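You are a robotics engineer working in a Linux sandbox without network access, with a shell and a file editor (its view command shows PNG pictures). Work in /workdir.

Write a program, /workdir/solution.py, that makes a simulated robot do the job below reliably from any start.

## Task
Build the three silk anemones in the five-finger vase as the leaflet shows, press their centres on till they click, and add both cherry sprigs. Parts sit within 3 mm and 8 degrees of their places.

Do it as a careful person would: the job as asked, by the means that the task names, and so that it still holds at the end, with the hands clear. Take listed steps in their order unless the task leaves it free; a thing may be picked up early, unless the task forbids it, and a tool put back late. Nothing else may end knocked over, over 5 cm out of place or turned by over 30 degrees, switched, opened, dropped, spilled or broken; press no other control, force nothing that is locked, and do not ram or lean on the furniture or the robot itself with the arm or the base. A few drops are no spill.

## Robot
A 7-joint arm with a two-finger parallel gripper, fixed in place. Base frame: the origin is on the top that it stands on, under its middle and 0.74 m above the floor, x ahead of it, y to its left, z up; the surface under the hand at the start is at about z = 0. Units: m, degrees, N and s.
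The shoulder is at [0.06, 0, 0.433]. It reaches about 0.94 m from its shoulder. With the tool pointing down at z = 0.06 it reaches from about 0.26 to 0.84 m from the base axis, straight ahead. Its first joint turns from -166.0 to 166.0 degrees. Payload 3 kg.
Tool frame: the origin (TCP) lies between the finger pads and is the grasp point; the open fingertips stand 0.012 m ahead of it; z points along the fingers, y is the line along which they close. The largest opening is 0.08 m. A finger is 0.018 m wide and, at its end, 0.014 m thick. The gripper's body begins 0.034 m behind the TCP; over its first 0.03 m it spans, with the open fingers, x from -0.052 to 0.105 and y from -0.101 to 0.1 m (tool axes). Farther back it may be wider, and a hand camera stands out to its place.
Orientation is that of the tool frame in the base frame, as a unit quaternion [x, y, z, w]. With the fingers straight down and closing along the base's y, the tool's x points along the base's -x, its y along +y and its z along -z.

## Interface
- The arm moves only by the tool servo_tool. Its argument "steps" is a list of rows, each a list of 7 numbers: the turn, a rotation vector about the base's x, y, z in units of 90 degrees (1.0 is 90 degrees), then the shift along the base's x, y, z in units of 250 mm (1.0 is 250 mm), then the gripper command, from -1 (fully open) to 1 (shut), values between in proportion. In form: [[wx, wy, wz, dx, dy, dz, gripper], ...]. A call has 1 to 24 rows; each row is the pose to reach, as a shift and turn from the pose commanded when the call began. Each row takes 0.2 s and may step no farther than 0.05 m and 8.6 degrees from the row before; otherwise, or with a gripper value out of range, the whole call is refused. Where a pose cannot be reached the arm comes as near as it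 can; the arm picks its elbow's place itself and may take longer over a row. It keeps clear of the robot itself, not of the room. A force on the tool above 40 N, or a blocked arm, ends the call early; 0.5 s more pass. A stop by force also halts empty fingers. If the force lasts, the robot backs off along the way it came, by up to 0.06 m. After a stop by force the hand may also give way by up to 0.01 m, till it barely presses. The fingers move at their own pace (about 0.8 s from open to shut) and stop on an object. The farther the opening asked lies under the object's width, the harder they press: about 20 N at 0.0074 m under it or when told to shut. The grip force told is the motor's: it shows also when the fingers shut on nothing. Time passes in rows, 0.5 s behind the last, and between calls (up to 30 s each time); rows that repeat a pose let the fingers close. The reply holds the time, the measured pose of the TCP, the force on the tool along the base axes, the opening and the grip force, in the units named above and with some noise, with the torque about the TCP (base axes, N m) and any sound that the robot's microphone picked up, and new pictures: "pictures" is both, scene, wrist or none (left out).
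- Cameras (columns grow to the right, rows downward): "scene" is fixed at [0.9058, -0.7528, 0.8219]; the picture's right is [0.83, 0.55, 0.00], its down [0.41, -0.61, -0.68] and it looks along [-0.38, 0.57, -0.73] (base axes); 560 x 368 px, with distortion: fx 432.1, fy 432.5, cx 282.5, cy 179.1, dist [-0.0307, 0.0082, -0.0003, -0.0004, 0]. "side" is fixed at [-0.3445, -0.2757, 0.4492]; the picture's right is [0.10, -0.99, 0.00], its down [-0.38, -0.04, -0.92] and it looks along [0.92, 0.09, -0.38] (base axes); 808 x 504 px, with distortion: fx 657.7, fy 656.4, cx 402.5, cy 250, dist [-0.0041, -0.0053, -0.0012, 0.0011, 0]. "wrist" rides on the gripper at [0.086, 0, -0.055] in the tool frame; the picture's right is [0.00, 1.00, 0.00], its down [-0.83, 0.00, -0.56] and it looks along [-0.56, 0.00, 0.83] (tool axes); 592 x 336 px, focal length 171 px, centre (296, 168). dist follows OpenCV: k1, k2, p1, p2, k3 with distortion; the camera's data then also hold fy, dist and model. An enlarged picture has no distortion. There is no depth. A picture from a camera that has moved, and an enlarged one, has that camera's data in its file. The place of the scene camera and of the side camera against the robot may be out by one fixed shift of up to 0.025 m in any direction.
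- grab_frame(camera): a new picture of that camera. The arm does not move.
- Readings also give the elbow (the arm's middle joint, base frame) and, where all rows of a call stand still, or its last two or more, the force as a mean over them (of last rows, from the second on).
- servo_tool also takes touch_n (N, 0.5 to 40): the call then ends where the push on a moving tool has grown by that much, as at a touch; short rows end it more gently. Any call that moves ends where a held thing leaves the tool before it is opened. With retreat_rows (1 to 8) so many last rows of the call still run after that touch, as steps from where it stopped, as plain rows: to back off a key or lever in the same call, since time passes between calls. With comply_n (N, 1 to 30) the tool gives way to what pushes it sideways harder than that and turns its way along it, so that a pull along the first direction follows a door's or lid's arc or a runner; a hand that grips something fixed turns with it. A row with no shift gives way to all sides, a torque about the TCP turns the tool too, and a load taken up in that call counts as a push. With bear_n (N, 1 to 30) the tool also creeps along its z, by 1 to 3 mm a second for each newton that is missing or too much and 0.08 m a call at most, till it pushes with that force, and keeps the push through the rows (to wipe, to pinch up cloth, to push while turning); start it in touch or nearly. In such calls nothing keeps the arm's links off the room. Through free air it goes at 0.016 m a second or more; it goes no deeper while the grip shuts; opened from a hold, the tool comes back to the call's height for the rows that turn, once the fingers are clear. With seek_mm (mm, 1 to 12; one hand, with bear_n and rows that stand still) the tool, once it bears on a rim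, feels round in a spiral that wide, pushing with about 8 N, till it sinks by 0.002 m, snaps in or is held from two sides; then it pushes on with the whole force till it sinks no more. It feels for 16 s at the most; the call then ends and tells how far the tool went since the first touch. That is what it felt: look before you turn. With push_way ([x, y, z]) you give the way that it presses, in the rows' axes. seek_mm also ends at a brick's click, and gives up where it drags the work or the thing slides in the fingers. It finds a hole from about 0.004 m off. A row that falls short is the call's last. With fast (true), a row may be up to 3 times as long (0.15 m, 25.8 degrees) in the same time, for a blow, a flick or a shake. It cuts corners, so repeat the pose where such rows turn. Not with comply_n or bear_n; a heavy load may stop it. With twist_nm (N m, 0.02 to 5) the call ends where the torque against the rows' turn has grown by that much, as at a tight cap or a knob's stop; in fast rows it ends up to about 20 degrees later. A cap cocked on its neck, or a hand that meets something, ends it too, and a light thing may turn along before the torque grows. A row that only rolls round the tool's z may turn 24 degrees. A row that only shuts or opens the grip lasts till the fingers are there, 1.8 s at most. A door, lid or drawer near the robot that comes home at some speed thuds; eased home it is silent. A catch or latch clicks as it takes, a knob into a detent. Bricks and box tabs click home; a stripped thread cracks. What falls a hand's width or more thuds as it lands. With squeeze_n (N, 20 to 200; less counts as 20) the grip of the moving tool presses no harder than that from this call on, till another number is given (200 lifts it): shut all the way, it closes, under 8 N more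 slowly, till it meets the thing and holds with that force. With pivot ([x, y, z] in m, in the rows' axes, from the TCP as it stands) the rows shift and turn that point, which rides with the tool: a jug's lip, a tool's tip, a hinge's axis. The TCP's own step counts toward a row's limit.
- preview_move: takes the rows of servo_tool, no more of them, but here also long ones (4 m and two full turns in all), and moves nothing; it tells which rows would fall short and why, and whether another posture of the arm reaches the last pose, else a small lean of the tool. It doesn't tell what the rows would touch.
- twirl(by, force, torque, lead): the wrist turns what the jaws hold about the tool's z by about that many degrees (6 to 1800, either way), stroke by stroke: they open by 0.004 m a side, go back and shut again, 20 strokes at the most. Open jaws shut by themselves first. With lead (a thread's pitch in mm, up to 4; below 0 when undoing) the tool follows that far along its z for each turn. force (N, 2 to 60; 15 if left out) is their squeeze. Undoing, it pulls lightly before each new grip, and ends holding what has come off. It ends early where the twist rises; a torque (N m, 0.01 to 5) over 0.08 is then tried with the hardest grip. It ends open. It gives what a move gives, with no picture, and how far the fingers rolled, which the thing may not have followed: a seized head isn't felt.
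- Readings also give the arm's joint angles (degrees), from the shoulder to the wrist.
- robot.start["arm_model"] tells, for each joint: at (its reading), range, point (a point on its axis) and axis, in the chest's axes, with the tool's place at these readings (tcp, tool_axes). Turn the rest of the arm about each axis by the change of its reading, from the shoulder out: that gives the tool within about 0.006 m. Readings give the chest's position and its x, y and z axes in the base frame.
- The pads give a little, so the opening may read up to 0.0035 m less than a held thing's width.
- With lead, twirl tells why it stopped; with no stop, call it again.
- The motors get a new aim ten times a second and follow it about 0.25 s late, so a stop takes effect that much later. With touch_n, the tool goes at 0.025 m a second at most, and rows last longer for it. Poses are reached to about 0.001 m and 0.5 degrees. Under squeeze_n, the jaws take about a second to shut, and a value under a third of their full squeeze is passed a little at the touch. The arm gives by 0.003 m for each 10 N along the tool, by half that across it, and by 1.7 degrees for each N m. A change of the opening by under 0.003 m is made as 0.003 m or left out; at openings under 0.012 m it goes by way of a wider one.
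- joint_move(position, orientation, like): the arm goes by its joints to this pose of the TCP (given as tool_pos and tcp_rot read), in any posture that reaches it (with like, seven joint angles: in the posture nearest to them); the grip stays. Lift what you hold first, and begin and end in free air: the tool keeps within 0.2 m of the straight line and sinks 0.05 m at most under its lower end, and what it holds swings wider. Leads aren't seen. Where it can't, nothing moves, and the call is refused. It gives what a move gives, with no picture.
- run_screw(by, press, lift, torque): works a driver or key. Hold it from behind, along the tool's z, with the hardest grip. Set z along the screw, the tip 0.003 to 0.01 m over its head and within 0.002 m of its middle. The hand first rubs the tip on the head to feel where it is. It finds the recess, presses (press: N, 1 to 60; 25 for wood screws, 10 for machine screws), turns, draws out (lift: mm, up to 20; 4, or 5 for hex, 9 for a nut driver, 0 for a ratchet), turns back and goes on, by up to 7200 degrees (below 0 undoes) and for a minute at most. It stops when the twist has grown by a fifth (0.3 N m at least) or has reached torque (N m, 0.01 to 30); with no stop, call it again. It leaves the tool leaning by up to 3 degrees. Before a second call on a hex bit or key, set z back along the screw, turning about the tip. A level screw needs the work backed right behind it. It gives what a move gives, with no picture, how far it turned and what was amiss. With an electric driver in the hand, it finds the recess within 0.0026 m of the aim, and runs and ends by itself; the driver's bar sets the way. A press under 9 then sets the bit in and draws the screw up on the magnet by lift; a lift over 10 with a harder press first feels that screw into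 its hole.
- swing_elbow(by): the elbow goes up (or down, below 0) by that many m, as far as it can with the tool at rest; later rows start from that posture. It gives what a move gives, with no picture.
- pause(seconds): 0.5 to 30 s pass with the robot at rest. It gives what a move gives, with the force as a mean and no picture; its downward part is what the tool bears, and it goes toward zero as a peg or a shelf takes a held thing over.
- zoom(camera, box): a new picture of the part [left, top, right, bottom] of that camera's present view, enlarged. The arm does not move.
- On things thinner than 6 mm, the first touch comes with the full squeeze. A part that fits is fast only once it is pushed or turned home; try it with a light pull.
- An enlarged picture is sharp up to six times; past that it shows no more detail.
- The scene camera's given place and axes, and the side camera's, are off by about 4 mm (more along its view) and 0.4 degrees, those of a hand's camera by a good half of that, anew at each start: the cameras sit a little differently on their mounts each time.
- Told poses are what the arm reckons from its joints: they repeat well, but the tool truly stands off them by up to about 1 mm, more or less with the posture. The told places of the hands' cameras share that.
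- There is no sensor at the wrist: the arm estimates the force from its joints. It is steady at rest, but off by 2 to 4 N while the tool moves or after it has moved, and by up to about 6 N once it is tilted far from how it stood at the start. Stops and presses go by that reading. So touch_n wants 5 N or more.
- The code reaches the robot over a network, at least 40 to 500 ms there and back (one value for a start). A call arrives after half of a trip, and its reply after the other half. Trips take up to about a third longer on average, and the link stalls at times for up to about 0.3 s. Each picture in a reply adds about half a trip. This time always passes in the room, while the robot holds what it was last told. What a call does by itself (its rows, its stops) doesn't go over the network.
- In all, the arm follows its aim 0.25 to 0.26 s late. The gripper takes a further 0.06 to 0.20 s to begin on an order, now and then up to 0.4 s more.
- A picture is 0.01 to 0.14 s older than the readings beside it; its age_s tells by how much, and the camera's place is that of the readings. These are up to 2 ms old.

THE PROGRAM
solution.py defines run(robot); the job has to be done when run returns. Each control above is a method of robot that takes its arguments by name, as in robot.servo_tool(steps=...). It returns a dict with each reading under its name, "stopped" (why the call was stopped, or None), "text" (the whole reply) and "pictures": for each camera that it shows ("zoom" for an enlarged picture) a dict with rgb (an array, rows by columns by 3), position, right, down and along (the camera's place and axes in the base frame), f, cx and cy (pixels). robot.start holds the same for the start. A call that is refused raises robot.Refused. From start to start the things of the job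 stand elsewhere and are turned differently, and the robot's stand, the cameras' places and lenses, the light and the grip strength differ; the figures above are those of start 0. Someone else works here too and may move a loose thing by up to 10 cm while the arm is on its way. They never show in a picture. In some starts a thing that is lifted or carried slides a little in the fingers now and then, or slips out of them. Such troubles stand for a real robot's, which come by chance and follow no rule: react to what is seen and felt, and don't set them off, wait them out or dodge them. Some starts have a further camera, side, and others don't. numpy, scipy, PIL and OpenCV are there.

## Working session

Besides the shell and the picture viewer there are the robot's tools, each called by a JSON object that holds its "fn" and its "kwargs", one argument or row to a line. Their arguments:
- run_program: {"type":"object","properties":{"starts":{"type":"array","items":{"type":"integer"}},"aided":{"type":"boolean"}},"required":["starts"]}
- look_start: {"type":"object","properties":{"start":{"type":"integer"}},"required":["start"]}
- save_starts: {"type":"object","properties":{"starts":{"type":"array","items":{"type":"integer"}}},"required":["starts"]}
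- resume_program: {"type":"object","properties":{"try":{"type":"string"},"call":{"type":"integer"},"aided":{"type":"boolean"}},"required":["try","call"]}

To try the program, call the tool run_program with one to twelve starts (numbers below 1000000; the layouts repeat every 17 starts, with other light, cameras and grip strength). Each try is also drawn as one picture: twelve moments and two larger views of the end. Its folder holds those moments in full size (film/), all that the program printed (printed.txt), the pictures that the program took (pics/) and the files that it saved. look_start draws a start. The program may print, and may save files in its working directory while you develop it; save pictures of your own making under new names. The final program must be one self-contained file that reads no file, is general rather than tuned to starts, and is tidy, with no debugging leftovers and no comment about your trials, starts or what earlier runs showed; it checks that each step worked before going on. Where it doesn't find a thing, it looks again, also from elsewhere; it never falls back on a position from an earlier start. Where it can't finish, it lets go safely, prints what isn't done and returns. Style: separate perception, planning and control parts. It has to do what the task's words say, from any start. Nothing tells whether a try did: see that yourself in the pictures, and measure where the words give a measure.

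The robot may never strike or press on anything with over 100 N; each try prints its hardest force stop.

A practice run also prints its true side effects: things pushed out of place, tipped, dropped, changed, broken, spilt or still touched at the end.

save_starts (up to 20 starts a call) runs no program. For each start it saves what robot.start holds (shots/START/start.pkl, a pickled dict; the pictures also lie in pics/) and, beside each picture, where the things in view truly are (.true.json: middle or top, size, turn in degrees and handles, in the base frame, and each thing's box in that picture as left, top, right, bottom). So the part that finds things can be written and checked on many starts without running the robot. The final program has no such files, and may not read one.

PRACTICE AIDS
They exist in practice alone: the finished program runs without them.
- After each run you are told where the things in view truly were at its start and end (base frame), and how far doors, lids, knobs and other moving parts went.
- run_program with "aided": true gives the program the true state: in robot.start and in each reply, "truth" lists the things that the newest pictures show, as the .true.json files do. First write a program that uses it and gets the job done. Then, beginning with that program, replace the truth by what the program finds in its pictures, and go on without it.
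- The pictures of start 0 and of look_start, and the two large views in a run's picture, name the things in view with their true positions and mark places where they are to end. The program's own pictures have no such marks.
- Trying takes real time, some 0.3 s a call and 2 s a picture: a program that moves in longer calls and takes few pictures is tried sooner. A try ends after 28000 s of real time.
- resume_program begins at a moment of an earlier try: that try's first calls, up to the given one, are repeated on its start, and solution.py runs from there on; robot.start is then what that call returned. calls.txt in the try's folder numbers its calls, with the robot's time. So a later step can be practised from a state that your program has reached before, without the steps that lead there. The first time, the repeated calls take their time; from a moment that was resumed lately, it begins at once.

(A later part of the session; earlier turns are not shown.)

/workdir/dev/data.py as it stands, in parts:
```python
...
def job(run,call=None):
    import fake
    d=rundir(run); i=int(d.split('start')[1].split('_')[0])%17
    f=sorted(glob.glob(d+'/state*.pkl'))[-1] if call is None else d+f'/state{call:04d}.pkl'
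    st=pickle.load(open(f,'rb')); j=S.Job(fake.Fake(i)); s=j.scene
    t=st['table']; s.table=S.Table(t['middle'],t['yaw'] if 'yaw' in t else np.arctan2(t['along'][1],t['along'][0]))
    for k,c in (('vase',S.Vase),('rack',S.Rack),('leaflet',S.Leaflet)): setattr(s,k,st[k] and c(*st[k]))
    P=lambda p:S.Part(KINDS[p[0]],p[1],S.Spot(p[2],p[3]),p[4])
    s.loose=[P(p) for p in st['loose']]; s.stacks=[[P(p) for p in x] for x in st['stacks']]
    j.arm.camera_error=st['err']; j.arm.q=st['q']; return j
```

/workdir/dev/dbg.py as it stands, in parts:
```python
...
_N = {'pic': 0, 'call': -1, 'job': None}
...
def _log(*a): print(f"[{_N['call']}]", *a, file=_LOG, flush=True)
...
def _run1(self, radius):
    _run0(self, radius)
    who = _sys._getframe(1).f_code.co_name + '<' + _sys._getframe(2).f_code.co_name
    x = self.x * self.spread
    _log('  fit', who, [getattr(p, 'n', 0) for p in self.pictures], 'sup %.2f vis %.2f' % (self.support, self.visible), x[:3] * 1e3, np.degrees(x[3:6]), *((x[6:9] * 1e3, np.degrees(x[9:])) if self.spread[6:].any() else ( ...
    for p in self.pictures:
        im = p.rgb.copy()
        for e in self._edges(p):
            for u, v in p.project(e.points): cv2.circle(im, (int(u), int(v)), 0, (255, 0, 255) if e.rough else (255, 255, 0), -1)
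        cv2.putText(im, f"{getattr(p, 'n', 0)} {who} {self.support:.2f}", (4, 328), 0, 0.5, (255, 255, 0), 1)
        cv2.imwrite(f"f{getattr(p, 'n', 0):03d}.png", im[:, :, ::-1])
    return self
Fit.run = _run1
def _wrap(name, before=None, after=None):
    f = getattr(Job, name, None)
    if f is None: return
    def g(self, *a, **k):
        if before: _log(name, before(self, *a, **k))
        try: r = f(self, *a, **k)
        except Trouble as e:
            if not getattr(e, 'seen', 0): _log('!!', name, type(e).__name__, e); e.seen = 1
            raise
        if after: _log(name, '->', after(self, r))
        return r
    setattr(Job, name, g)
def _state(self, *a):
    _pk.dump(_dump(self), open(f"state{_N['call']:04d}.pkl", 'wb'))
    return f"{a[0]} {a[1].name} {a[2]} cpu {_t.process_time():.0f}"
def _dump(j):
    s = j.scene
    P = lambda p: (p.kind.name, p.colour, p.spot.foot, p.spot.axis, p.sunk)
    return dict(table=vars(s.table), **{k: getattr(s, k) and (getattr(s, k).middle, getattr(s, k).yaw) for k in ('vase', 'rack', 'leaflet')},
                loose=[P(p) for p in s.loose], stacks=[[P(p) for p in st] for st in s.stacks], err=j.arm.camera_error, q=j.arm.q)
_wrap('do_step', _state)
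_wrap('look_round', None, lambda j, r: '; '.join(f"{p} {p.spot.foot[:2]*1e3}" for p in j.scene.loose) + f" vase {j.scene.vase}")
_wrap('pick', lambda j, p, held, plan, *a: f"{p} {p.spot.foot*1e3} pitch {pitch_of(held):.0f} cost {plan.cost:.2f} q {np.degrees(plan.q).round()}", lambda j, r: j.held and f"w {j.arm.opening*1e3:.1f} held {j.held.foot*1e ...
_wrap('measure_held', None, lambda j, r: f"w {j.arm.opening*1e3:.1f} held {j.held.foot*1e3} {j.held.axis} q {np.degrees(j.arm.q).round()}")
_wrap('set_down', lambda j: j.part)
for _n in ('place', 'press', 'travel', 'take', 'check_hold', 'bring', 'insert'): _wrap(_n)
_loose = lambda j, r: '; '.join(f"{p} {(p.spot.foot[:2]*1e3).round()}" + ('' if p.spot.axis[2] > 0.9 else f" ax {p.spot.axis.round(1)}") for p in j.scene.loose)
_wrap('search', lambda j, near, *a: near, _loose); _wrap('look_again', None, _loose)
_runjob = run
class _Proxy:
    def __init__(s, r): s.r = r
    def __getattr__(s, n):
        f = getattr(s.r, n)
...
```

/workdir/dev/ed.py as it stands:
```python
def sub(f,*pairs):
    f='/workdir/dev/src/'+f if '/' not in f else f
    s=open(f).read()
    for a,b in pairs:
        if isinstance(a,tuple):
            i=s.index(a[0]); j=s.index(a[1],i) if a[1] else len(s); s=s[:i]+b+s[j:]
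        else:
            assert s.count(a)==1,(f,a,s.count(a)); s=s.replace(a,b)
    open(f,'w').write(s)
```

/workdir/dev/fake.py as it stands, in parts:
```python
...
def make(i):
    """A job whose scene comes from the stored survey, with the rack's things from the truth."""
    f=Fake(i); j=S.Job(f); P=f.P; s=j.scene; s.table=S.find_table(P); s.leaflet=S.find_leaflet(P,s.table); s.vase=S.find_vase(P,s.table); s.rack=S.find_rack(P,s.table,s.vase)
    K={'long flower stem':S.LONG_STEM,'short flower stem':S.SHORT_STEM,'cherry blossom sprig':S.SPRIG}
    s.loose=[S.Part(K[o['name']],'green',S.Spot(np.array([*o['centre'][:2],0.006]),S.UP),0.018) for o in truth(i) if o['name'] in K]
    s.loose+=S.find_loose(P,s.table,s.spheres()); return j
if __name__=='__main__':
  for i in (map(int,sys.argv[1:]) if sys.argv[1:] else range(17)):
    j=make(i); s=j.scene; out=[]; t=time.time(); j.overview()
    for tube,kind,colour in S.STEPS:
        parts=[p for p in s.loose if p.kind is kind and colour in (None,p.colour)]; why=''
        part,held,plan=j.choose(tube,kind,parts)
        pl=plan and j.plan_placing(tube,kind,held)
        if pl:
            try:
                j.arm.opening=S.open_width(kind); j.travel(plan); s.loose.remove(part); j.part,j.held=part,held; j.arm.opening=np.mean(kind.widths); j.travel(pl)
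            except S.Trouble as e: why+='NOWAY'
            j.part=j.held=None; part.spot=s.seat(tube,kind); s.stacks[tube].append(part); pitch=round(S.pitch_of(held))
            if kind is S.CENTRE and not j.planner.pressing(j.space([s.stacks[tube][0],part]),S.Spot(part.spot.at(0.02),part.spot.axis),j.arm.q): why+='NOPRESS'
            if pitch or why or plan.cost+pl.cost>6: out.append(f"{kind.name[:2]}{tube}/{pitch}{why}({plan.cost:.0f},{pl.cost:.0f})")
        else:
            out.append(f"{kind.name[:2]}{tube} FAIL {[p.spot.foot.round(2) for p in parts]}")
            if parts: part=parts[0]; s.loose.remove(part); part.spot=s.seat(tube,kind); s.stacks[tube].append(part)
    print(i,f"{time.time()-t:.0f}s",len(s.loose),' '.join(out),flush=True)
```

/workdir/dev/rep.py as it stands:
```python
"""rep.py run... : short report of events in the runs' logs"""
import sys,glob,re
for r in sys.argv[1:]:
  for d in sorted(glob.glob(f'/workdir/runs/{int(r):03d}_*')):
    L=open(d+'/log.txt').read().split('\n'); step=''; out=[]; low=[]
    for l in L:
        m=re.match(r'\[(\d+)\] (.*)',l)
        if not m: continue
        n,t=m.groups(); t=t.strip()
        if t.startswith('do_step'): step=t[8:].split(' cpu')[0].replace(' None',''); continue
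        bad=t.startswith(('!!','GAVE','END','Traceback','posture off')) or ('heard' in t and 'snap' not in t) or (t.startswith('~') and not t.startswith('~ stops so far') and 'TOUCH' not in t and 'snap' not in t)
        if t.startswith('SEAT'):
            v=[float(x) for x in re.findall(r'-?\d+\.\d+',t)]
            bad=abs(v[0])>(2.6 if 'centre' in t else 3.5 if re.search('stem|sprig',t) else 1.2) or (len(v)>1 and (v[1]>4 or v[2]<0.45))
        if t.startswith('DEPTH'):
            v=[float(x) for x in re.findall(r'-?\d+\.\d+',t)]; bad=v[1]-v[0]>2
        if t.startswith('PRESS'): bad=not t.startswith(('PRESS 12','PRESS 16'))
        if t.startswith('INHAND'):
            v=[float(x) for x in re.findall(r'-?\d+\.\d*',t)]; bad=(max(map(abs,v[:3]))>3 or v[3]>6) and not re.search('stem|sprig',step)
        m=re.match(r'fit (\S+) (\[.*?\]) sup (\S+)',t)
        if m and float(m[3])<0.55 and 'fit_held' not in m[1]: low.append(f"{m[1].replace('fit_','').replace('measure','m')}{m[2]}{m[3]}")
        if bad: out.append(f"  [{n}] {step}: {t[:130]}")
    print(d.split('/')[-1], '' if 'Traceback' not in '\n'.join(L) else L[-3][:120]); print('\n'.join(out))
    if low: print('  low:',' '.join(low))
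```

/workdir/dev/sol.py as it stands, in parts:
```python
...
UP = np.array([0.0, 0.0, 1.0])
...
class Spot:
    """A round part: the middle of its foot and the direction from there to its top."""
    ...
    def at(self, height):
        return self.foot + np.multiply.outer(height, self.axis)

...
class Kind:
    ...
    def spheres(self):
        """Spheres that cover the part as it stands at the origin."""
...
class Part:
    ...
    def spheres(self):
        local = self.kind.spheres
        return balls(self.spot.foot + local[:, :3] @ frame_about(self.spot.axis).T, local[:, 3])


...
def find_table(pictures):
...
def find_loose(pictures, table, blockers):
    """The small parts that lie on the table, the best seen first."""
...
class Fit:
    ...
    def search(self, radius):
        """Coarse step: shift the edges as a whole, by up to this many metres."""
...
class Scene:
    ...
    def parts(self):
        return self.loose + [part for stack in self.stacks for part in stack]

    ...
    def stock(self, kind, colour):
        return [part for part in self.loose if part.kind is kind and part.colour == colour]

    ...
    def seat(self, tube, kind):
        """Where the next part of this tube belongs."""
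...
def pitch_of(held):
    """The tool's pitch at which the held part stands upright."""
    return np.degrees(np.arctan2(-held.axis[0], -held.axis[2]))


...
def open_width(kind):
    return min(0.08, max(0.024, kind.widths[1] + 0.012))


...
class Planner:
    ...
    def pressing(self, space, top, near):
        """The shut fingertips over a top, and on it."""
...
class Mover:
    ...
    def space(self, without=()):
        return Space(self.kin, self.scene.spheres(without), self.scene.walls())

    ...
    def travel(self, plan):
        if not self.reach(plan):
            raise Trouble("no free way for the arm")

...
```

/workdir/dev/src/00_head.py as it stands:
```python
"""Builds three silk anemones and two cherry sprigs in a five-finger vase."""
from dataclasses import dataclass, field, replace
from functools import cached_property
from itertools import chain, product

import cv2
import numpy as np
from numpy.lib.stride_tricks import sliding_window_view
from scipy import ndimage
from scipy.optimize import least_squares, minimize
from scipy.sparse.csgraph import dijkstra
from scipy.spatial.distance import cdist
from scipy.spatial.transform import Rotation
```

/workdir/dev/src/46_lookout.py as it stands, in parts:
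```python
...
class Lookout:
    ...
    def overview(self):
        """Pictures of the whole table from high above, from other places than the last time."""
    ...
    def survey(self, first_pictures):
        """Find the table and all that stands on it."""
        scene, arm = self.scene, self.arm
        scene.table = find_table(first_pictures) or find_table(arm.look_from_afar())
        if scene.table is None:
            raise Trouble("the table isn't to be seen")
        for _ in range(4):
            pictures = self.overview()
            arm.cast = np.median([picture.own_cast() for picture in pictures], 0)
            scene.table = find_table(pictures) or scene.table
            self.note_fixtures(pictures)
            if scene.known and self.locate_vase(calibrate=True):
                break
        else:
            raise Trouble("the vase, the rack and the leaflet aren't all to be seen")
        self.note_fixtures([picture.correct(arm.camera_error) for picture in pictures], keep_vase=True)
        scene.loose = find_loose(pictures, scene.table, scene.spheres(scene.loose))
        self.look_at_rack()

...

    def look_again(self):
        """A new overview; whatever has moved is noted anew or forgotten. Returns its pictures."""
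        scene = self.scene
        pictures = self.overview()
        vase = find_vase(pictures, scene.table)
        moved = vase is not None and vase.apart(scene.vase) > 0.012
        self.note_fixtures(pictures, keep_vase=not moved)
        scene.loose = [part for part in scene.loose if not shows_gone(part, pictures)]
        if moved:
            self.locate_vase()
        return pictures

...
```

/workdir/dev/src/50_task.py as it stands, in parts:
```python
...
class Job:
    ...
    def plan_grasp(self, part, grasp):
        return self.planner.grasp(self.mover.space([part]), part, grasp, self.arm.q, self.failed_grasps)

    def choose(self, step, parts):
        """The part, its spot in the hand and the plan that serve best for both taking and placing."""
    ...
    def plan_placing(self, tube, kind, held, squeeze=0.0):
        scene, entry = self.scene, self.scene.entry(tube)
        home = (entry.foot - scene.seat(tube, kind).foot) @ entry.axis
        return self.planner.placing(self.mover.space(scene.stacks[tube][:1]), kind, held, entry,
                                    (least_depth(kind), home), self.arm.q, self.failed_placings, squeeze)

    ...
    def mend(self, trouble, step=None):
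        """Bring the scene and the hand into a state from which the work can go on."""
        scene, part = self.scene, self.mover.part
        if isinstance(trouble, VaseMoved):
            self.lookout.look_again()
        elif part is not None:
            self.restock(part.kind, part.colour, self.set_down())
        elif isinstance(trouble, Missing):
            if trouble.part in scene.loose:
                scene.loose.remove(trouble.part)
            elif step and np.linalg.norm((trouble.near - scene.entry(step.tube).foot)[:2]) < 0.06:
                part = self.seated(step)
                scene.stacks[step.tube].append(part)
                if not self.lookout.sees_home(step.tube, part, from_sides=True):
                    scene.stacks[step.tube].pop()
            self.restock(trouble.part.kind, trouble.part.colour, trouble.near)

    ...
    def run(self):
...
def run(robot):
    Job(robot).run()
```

```bash
cd /workdir/dev; python3 - <<'E'
from ed import sub
sub('00_head.py',("from numpy.lib.stride_tricks import sliding_window_view\n",""),("import least_squares, minimize","import minimize"))
sub('46_lookout.py',("        scene.loose = find_loose(pictures, scene.table, scene.spheres(scene.loose))\n","        scene.loose += find_loose(pictures, scene.table, scene.spheres())\n"),
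("    def look_again(self):","    def look_again(self, doubt_vase=False):"),("        if moved:\n","        if moved or doubt_vase:\n"))
sub('50_task.py',("self.lookout.look_again()","self.lookout.look_again(doubt_vase=True)"))
sub('/workdir/dev/dbg.py',(("def _wrap(","_runjob = run"),'''def _wrap(name, before=None, after=None):
    cls = next((c for c in (Job, Lookout, Mover) if hasattr(c, name)), None)
    f = getattr(cls, name)
    def g(self, *a, **k):
        if before: _log(name, before(self, *a, **k))
        try: r = f(self, *a, **k)
        except Trouble as e:
            if not getattr(e, 'seen', 0): _log('!!', name, type(e).__name__, e); e.seen = 1
            raise
        out = after and after(self, r)
        if out: _log(*((out,) if out.startswith('!!') else (name, '->', out)))
        return r
    setattr(cls, name, g)
def _state(self, step):
    _pk.dump(_dump(self), open(f"state{_N['call']:04d}.pkl", 'wb'))
    return f"{step.tube} {step.kind.name} {step.colour} cpu {_t.process_time():.0f}"
def _dump(j):
    s = j.scene
    P = lambda p: (p.kind.name, p.colour, p.spot.foot, p.spot.axis, p.sunk)
    return dict(table=vars(s.table), **{k: getattr(s, k) and (getattr(s, k).middle, getattr(s, k).yaw) for k in ('vase', 'rack', 'leaflet')},
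                loose=[P(p) for p in s.loose], stacks=[[P(p) for p in st] for st in s.stacks], err=j.arm.camera_error, q=j.arm.q, cast=j.arm.cast)
_wrap('do_step', _state, lambda j, r: r and f"!! GAVE UP {r}")
_loose = lambda j, r: '; '.join(f"{p} {(p.spot.foot[:2]*1e3).round()}" + ('' if p.spot.axis[2] > 0.9 else f" ax {p.spot.axis.round(1)}") for p in j.scene.loose)
_wrap('survey', None, lambda j, r: _loose(j, r) + f" vase {j.scene.vase}")
_wrap('pick', lambda j, p, held, plan, *a: f"{p} {p.spot.foot*1e3} pitch {pitch_of(held):.0f} cost {plan.cost:.2f} q {np.degrees(plan.q).round()}", lambda j, r: j.mover.held and f"w {j.arm.opening*1e3:.1f} held {j.mover.held.foot*1e3} {j.mover.held.axis}")
_wrap('measure_held', None, lambda j, r: '!! held not seen' if r is None else ('!! slid ' if r > 0.004 else '') + f"{r*1e3:.1f} w {j.arm.opening*1e3:.1f} held {j.mover.held.foot*1e3} {j.mover.held.axis}")
_wrap('set_down', lambda j: f"!! {j.mover.part}")
for _n in ('place', 'press', 'travel', 'take', 'check_hold', 'bring', 'shift', 'overview'): _wrap(_n)
for _n in ('measure_entry', 'still_holds', 'sees_home', 'insert', 'release', 'locate_vase', 'reach'): _wrap(_n, None, lambda j, r, n=_n: not r and f"!! {n} false")
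_wrap('find', lambda j, k, c, near=None: f"!! {c} {k.name} {near}", lambda j, r: f"{r}"); _wrap('look_again', lambda j, **k: '!!', _loose)
_wrap('examine', lambda j, k, c, place: place * 1e3)
'''),("x[:3] * 1e3, np.degrees(x[3:6]), *(","x[:3] * 1e3, np.degrees(x[3:6]), *([np.round(self.supports, 2)] if len(self.pictures) > 1 else []), *("))
sub('/workdir/dev/data.py',("j.arm.q=st['q']; return j","j.arm.q=st['q']; j.arm.cast=st.get('cast'); return j"))
sub('/workdir/dev/fake.py',("s.table=S.find_table(P);","s.table=S.find_table(P);"),("S.Part(K[o['name']],'green',","S.Part(K[o['name']],'pink' if 'sprig' in o['name'] else 'green',"),
(("if __name__",None),'''if __name__=='__main__':
  for i in (map(int,sys.argv[1:]) if sys.argv[1:] else range(17)):
    j=make(i); s=j.scene; out=[]; t=time.time(); m=j.mover; j.lookout.overview()
    for st in S.STEPS:
        tube,kind=st.tube,st.kind; parts=s.stock(kind,st.colour); why=''
        part,held,plan=j.choose(st,parts)
        pl=plan and j.plan_placing(tube,kind,held)
        if pl:
            try:
                j.arm.opening=S.open_width(kind); m.travel(plan); s.loose.remove(part); m.part,m.held=part,held; j.arm.opening=np.mean(kind.widths); m.check_hold=lambda:0; m.travel(pl)
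            except S.Trouble as e: why+='NOWAY'
            m.part=m.held=None; part.spot=s.seat(tube,kind); s.stacks[tube].append(part); pitch=round(S.pitch_of(held))
            if kind is S.CENTRE and not j.planner.pressing(m.space([s.stacks[tube][0],part]),S.Spot(part.spot.at(0.02),part.spot.axis),j.arm.q): why+='NOPRESS'
            if pitch or why or plan.cost+pl.cost>6: out.append(f"{kind.name[:2]}{tube}/{pitch}{why}({plan.cost:.0f},{pl.cost:.0f})")
        else:
            ok=[[(k,round(S.pitch_of(g.held))) for k,g in enumerate(ways(p)) if j.plan_grasp(p,g)] for p in parts for ways in (S.grasps_of,S.edge_grasps_of)]
            out.append(f"{kind.name[:2]}{tube} FAIL {[p.spot.foot.round(3) for p in parts]} {ok}")
            if parts: part=parts[0]; s.loose.remove(part); part.spot=s.seat(tube,kind); s.stacks[tube].append(part)
    print(i,f"{time.time()-t:.0f}s",len(s.loose),' '.join(out),flush=True)
'''))
open('rep.py','w').write('''"""rep.py run... : short report of events in the runs' logs"""
import sys,glob,re
for r in sys.argv[1:]:
  for d in sorted(glob.glob(f'/workdir/runs/{int(r):03d}_*' if r.isdigit() else f'/workdir/runs/{r}')):
    L=open(d+'/log.txt').read().split('\\n'); step=''; out=[]; low=[]; last=None
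    for l in L:
        m=re.match(r'\\[(\\d+)\\] (.*)',l)
        if not m: continue
        n,t=m.groups(); t=t.strip()
        if t.startswith('do_step '): step=t[8:].split(' cpu')[0]; continue
        bad='!!' in t or t.startswith(('FALLEN','Traceback','posture off')) or ('heard' in t and 'snap' not in t) or (t.startswith('~') and 'TOUCH' not in t and 'snap' not in t)
        if t.startswith('DEPTH'):
            v=[float(x) for x in re.findall(r'-?\\d+\\.\\d+',t)]; bad=v[1]-v[0]>2.5
        if t.startswith('PRESS'): bad=not t.startswith(('PRESS 12','PRESS 16'))
        m=re.match(r'fit (\\S+) (\\[.*?\\]) sup (\\S+)',t)
        if m and float(m[3])<0.45 and not re.search('fit_held|fit_fallen',m[1]): low.append(f"{m[1].replace('fit_','').replace('measure','m').replace('part<','')}{m[2]}{m[3]}")
        if bad:
            t=re.sub(r' +',' ',t.replace('!! ','').replace('; the commanded pose is now the measured one',''))[:90]
            if step!=last: out.append(f"\\n  {step}:"); last=step
            out.append(f" [{n}] {t};")
    print(d.split('/')[-1], '' if 'Traceback' not in '\\n'.join(L) else L[-3][:120], ''.join(out))
    if low: print('  low:',' '.join(low))
''')
E
./build.sh dev/dbg.py; python3 fake.py 1 8 3
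```

```text
1 47s 0 sh4/-10(0,1) ca4/-10(0,0) ca2/10(1,0) la0/-40(0,0) la4/-10(0,0) la2/-40(2,0) sm4/-10(0,5) ce0/10(0,7) ce4/-10(0,7) ce2/-10(5,7)
8 54s 0 lo2/-20(0,1) sh0/-40(1,1) sh4/-48(1,1) ca0/-20(0,0) ca4/-10(1,0) ca2/-48(3,0) la0/-20(0,0) la4/-10(0,0) la2/10(1,0) sm0/-20(0,5) sm4/10(0,5) sm2/-10(0,5) ce0/-20(0,7) ce4/20(1,7) ce2/-30(0,7) sp3/-30(0,3)
3 58s 0 lo2/-10(0,1) sh0/-30(1,1) sh4/-30(0,1) ca2/-10(2,0) la2/-10(0,0) sm0/-20(1,5) sm2/-30(1,5) ce0/-10(0,7) ce4/-10(0,7) ce2/-10(1,7) sp3/-20(0,3)
```

{"fn": "run_program", "kwargs": {
  "starts": [17,18,20,21,25,28],
  "aided": true
}}

```text
start 17: the program ran to its end; ended at 2106 s after 1290 calls; force stops 0; side effects: none; picture: runs/030_start17/film.png
truly, at the start (base frame, m): five-finger vase middle [0.414, -0.091, 0.04], turned 113.0 degrees; short flower stem middle [0.116, -0.239, 0.065], turned -5.0 degrees; calyx middle [0.28, -0.115, 0.005], turned -140.0 degrees; large petal ring middle [0.663, -0.184, 0.009], turned -86.0 degrees; small petal ring middle [0.807, -0.299, 0.008], turned -158.0 degrees; long flower stem middle [0.247, -0.25, 0.083], turned -5.0 degrees; calyx middle [0.473, -0.255, 0.005], turned -57.0 degrees; large petal ring middle [0.787, -0.162, 0.009], turned 142.0 degrees; small petal ring middle [0.585, -0.229, 0.008], turned 93.0 degrees; short flower stem middle [0.16, -0.243, 0.065], turned -5.0 degrees; calyx middle [0.35, -0.257, 0.005], turned 139.0 degrees; large petal ring middle [0.692, -0.359, 0.009], turned 139.0 degrees; small petal ring middle [0.496, -0.336, 0.008], turned 37.0 degrees; cherry blossom sprig middle [0.291, -0.254, 0.063], turned -5.0 degrees; cherry blossom sprig middle [0.203, -0.247, 0.063], turned -5.0 degrees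; flower centre middle [0.53, -0.238, 0.01], turned 74.0 degrees
truly, at the end (base frame, m): five-finger vase middle [0.414, -0.091, 0.04], turned 113.0 degrees; short flower stem middle [0.378, -0.005, 0.106], turned 52.0 degrees; calyx middle [0.454, -0.186, 0.142], turned -97.0 degrees; large petal ring middle [0.456, -0.19, 0.155], turned -110.0 degrees; small petal ring middle [0.456, -0.19, 0.158], turned 105.0 degrees; long flower stem middle [0.414, -0.09, 0.126], turned 5.0 degrees; calyx middle [0.374, 0.006, 0.142], turned -48.0 degrees; large petal ring middle [0.414, -0.09, 0.196], turned 143.0 degrees; small petal ring middle [0.414, -0.09, 0.199], turned 88.0 degrees; short flower stem middle [0.45, -0.176, 0.106], turned -10.0 degrees; calyx middle [0.414, -0.09, 0.182], turned 92.0 degrees; large petal ring middle [0.372, 0.009, 0.155], turned 157.0 degrees; small petal ring middle [0.372, 0.01, 0.158], turned 75.0 degrees; cherry blossom sprig middle [0.432, -0.133, 0.106], turned -173.0 degrees; cherry blossom sprig middle [0.396, -0.048, 0.105], turned 139.0 degrees; flower centre middle [0.603, -0.171, 0.01], turned 130.0 degrees
Not done: the centre for tube 1: the centre isn't where it should be.
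Not done: the centre for tube 5: the centre isn't where it should be.
Not done: the centre for tube 3: the centre isn't where it should be.

start 18: the program ran to its end; ended at 2572 s after 1207 calls; force stops 0; side effects: none; picture: runs/030_start18/film.png
truly, at the start (base frame, m): five-finger vase middle [0.527, -0.178, 0.04], turned 122.0 degrees; short flower stem middle [0.84, -0.119, 0.065], turned 180.0 degrees; calyx middle [0.826, -0.023, 0.005], turned 94.0 degrees; large petal ring middle [0.206, -0.119, 0.009], turned 138.0 degrees; small petal ring middle [0.374, 0.048, 0.008], turned 127.0 degrees; long flower stem middle [0.708, -0.119, 0.083], turned 180.0 degrees; calyx middle [0.82, -0.178, 0.005], turned 41.0 degrees; large petal ring middle [0.197, 0.006, 0.009], turned -102.0 degrees; small petal ring middle [0.552, 0.063, 0.008], turned -147.0 degrees; short flower stem middle [0.796, -0.119, 0.065], turned 180.0 degrees; calyx middle [0.562, -0.024, 0.005], turned -31.0 degrees; large petal ring middle [0.327, -0.071, 0.009], turned -178.0 degrees; small petal ring middle [0.291, 0.007, 0.008], turned -23.0 degrees; cherry blossom sprig middle [0.664, -0.119, 0.063], turned 180.0 degrees; cherry blossom sprig middle [0.752, -0.119, 0.063], turned 180.0 degrees; flower centre middle [0.783, 0.047, 0.01], turned -27.0 degrees
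truly, at the end (base frame, m): five-finger vase middle [0.527, -0.178, 0.04], turned 122.0 degrees; short flower stem middle [0.478, -0.099, 0.106], turned -111.0 degrees; calyx middle [0.473, -0.09, 0.142], turned 94.0 degrees; large petal ring middle [0.583, -0.27, 0.155], turned -42.0 degrees; small petal ring middle [0.584, -0.271, 0.158], turned 85.0 degrees; long flower stem middle [0.527, -0.178, 0.126], turned 141.0 degrees; calyx middle [0.527, -0.178, 0.182], turned -33.0 degrees; large petal ring middle [0.197, 0.006, 0.009], turned -102.0 degrees; small petal ring middle [0.552, 0.063, 0.008], turned -147.0 degrees; short flower stem middle [0.576, -0.257, 0.106], turned 122.0 degrees; calyx middle [0.581, -0.267, 0.142], turned -51.0 degrees; large petal ring middle [0.471, -0.087, 0.156], turned 130.0 degrees; small petal ring middle [0.47, -0.086, 0.158], turned -97.0 degrees; cherry blossom sprig middle [0.664, -0.119, 0.063], turned 180.0 degrees; cherry blossom sprig middle [0.752, -0.119, 0.063], turned 180.0 degrees; flower centre middle [0.783, 0.047, 0.01], turned -27.0 degrees
Not done: the white large ring for tube 3: the white large ring isn't where it should be.
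Not done: the white small ring for tube 3: the part under it is lacking.
Not done: the centre for tube 1: no free way for the arm.
Not done: the centre for tube 5: no free way for the arm.
Not done: the centre for tube 3: the part under it is lacking.
Not done: the sprig for tube 2: no free way for the arm.
Not done: the sprig for tube 4: no free way for the arm.

start 20: the program ran to its end; ended at 2314 s after 1276 calls; force stops 0; side effects: none; picture: runs/030_start20/film.png
truly, at the start (base frame, m): five-finger vase middle [0.451, -0.011, 0.04], turned 95.0 degrees; short flower stem middle [0.177, -0.204, 0.065], turned 20.0 degrees; calyx middle [0.298, -0.323, 0.005], turned -109.0 degrees; large petal ring middle [0.776, -0.167, 0.009], turned -113.0 degrees; small petal ring middle [0.55, -0.08, 0.008], turned 34.0 degrees; long flower stem middle [0.301, -0.159, 0.083], turned 20.0 degrees; calyx middle [0.349, -0.073, 0.005], turned 171.0 degrees; large petal ring middle [0.551, -0.211, 0.009], turned -157.0 degrees; small petal ring middle [0.424, -0.167, 0.008], turned 7.0 degrees; short flower stem middle [0.218, -0.189, 0.065], turned 20.0 degrees; calyx middle [0.207, -0.267, 0.005], turned -12.0 degrees; large petal ring middle [0.387, -0.312, 0.009], turned -149.0 degrees; small petal ring middle [0.637, -0.308, 0.008], turned -49.0 degrees; cherry blossom sprig middle [0.342, -0.144, 0.063], turned 20.0 degrees; cherry blossom sprig middle [0.259, -0.174, 0.063], turned 20.0 degrees; flower centre middle [0.326, 0.001, 0.01], turned -124.0 degrees
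truly, at the end (base frame, m): five-finger vase middle [0.451, -0.011, 0.04], turned 95.0 degrees; short flower stem middle [0.442, 0.082, 0.106], turned 34.0 degrees; calyx middle [0.461, -0.114, 0.142], turned -108.0 degrees; large petal ring middle [0.461, -0.118, 0.155], turned 113.0 degrees; small petal ring middle [0.461, -0.119, 0.158], turned 38.0 degrees; long flower stem middle [0.451, -0.011, 0.126], turned 72.0 degrees; calyx middle [0.452, -0.011, 0.182], turned 153.0 degrees; large petal ring middle [0.451, -0.01, 0.196], turned -86.0 degrees; small petal ring middle [0.451, -0.011, 0.199], turned 75.0 degrees; short flower stem middle [0.46, -0.103, 0.106], turned 5.0 degrees; calyx middle [0.441, 0.093, 0.142], turned 83.0 degrees; large petal ring middle [0.441, 0.097, 0.155], turned -50.0 degrees; small petal ring middle [0.441, 0.098, 0.158], turned 0.0 degrees; cherry blossom sprig middle [0.455, -0.057, 0.105], turned 11.0 degrees; cherry blossom sprig middle [0.447, 0.035, 0.105], turned 130.0 degrees; flower centre middle [0.552, -0.193, 0.009], turned -138.0 degrees
Not done: the centre for tube 1: the centre isn't where it should be.
Not done: the centre for tube 3: it isn't to be seen.

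start 21: the program ran to its end; ended at 1698 s after 1203 calls; force stops 2, the hardest at 40 N; side effects: none; picture: runs/030_start21/film.png
truly, at the start (base frame, m): five-finger vase middle [0.524, 0.069, 0.04], turned -89.0 degrees; short flower stem middle [0.234, 0.014, 0.065], turned 0.0 degrees; calyx middle [0.334, 0.136, 0.005], turned -132.0 degrees; large petal ring middle [0.53, -0.134, 0.009], turned 62.0 degrees; small petal ring middle [0.797, 0.07, 0.008], turned -19.0 degrees; long flower stem middle [0.366, 0.014, 0.083], turned 0.0 degrees; calyx middle [0.401, -0.047, 0.005], turned 44.0 degrees; large petal ring middle [0.741, -0.072, 0.009], turned -73.0 degrees; small petal ring middle [0.635, -0.186, 0.008], turned -16.0 degrees; short flower stem middle [0.278, 0.014, 0.065], turned 0.0 degrees; calyx middle [0.242, -0.127, 0.005], turned 87.0 degrees; large petal ring middle [0.884, -0.168, 0.009], turned -155.0 degrees; small petal ring middle [0.866, 0.02, 0.008], turned -88.0 degrees; cherry blossom sprig middle [0.41, 0.014, 0.063], turned 0.0 degrees; cherry blossom sprig middle [0.322, 0.014, 0.063], turned 0.0 degrees; flower centre middle [0.391, -0.098, 0.01], turned 17.0 degrees
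truly, at the end (base frame, m): five-finger vase middle [0.524, 0.069, 0.04], turned -89.0 degrees; short flower stem middle [0.522, 0.162, 0.106], turned -168.0 degrees; calyx middle [0.526, -0.035, 0.142], turned 154.0 degrees; large petal ring middle [0.526, -0.038, 0.155], turned 29.0 degrees; small petal ring middle [0.526, -0.039, 0.158], turned -70.0 degrees; long flower stem middle [0.523, 0.07, 0.126], turned -17.0 degrees; calyx middle [0.524, 0.069, 0.182], turned 113.0 degrees; large petal ring middle [0.524, 0.069, 0.196], turned -62.0 degrees; small petal ring middle [0.523, 0.069, 0.199], turned 1.0 degrees; short flower stem middle [0.525, -0.023, 0.106], turned 4.0 degrees; calyx middle [0.522, 0.173, 0.142], turned 109.0 degrees; large petal ring middle [0.522, 0.177, 0.156], turned 24.0 degrees; small petal ring middle [0.522, 0.177, 0.158], turned -4.0 degrees; cherry blossom sprig middle [0.524, 0.023, 0.106], turned -69.0 degrees; cherry blossom sprig middle [0.523, 0.115, 0.106], turned 71.0 degrees; flower centre middle [0.391, -0.098, 0.01], turned 17.0 degrees
Not done: the centre for tube 5: the centre isn't where it should be.
Not done: the centre for tube 3: the centre isn't where it should be.

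start 25: the program ran to its end; ended at 2228 s after 1364 calls; force stops 0; side effects: none; picture: runs/030_start25/film.png
truly, at the start (base frame, m): five-finger vase middle [0.46, -0.08, 0.04], turned 13.0 degrees; short flower stem middle [0.186, 0.076, 0.065], turned -10.0 degrees; calyx middle [0.308, -0.212, 0.005], turned -22.0 degrees; large petal ring middle [0.696, -0.239, 0.009], turned -39.0 degrees; small petal ring middle [0.648, -0.141, 0.008], turned -94.0 degrees; long flower stem middle [0.316, 0.053, 0.083], turned -10.0 degrees; calyx middle [0.102, -0.146, 0.005], turned -22.0 degrees; large petal ring middle [0.644, -0.022, 0.009], turned 116.0 degrees; small petal ring middle [0.59, -0.227, 0.008], turned -52.0 degrees; short flower stem middle [0.23, 0.068, 0.065], turned -10.0 degrees; calyx middle [0.185, -0.189, 0.005], turned 167.0 degrees; large petal ring middle [0.456, -0.24, 0.009], turned 122.0 degrees; small petal ring middle [0.794, -0.255, 0.008], turned -44.0 degrees; cherry blossom sprig middle [0.359, 0.045, 0.063], turned -10.0 degrees; cherry blossom sprig middle [0.273, 0.061, 0.063], turned -10.0 degrees; flower centre middle [0.375, -0.174, 0.01], turned -166.0 degrees
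truly, at the end (base frame, m): five-finger vase middle [0.46, -0.08, 0.04], turned 13.0 degrees; short flower stem middle [0.55, -0.059, 0.106], turned -54.0 degrees; calyx middle [0.359, -0.105, 0.142], turned -28.0 degrees; large petal ring middle [0.355, -0.106, 0.155], turned -40.0 degrees; small petal ring middle [0.354, -0.106, 0.158], turned -91.0 degrees; long flower stem middle [0.46, -0.08, 0.126], turned -39.0 degrees; calyx middle [0.46, -0.08, 0.182], turned 56.0 degrees; large petal ring middle [0.46, -0.08, 0.196], turned -73.0 degrees; small petal ring middle [0.46, -0.081, 0.199], turned 39.0 degrees; short flower stem middle [0.37, -0.102, 0.106], turned -48.0 degrees; calyx middle [0.561, -0.056, 0.142], turned -143.0 degrees; large petal ring middle [0.565, -0.055, 0.155], turned 126.0 degrees; small petal ring middle [0.566, -0.055, 0.158], turned -9.0 degrees; cherry blossom sprig middle [0.373, 0.046, 0.063], turned -23.0 degrees; cherry blossom sprig middle [0.416, -0.091, 0.106], turned -156.0 degrees; flower centre middle [0.375, -0.174, 0.01], turned -166.0 degrees
Not done: the centre for tube 1: the centre isn't where it should be.
Not done: the centre for tube 5: the centre isn't where it should be.
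Not done: the sprig for tube 4: it isn't to be seen.

start 28: the program ran to its end; ended at 2090 s after 1464 calls; force stops 0; side effects: none; picture: runs/030_start28/film.png
truly, at the start (base frame, m): five-finger vase middle [0.374, -0.292, 0.04], turned 168.0 degrees; short flower stem middle [0.153, -0.191, 0.065], turned 0.0 degrees; calyx middle [0.095, -0.279, 0.005], turned -75.0 degrees; large petal ring middle [0.753, -0.262, 0.009], turned 31.0 degrees; small petal ring middle [0.776, -0.405, 0.008], turned -158.0 degrees; long flower stem middle [0.285, -0.192, 0.083], turned 0.0 degrees; calyx middle [0.205, -0.257, 0.005], turned -62.0 degrees; large petal ring middle [0.641, -0.284, 0.009], turned 137.0 degrees; small petal ring middle [0.514, -0.404, 0.008], turned 149.0 degrees; short flower stem middle [0.197, -0.192, 0.065], turned 0.0 degrees; calyx middle [0.169, -0.386, 0.005], turned -54.0 degrees; large petal ring middle [0.52, -0.098, 0.009], turned 62.0 degrees; small petal ring middle [0.624, -0.191, 0.008], turned -138.0 degrees; cherry blossom sprig middle [0.329, -0.192, 0.063], turned 0.0 degrees; cherry blossom sprig middle [0.241, -0.192, 0.063], turned 0.0 degrees; flower centre middle [0.149, -0.269, 0.01], turned 140.0 degrees
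truly, at the end (base frame, m): five-finger vase middle [0.374, -0.292, 0.04], turned 168.0 degrees; short flower stem middle [0.283, -0.273, 0.106], turned 19.0 degrees; calyx middle [0.272, -0.271, 0.142], turned -107.0 degrees; large petal ring middle [0.48, -0.315, 0.155], turned 33.0 degrees; small petal ring middle [0.481, -0.315, 0.158], turned -138.0 degrees; long flower stem middle [0.374, -0.292, 0.126], turned -83.0 degrees; calyx middle [0.374, -0.293, 0.182], turned -1.0 degrees; large petal ring middle [0.375, -0.293, 0.196], turned 32.0 degrees; small petal ring middle [0.374, -0.293, 0.199], turned 149.0 degrees; short flower stem middle [0.465, -0.312, 0.106], turned -12.0 degrees; calyx middle [0.476, -0.314, 0.142], turned -23.0 degrees; large petal ring middle [0.268, -0.27, 0.155], turned -138.0 degrees; small petal ring middle [0.267, -0.269, 0.158], turned 27.0 degrees; cherry blossom sprig middle [0.419, -0.302, 0.105], turned 18.0 degrees; cherry blossom sprig middle [0.329, -0.282, 0.105], turned -74.0 degrees; flower centre middle [0.266, -0.269, 0.165], turned 135.0 degrees
Not done: the centre for tube 1: the centre isn't where it should be.
```

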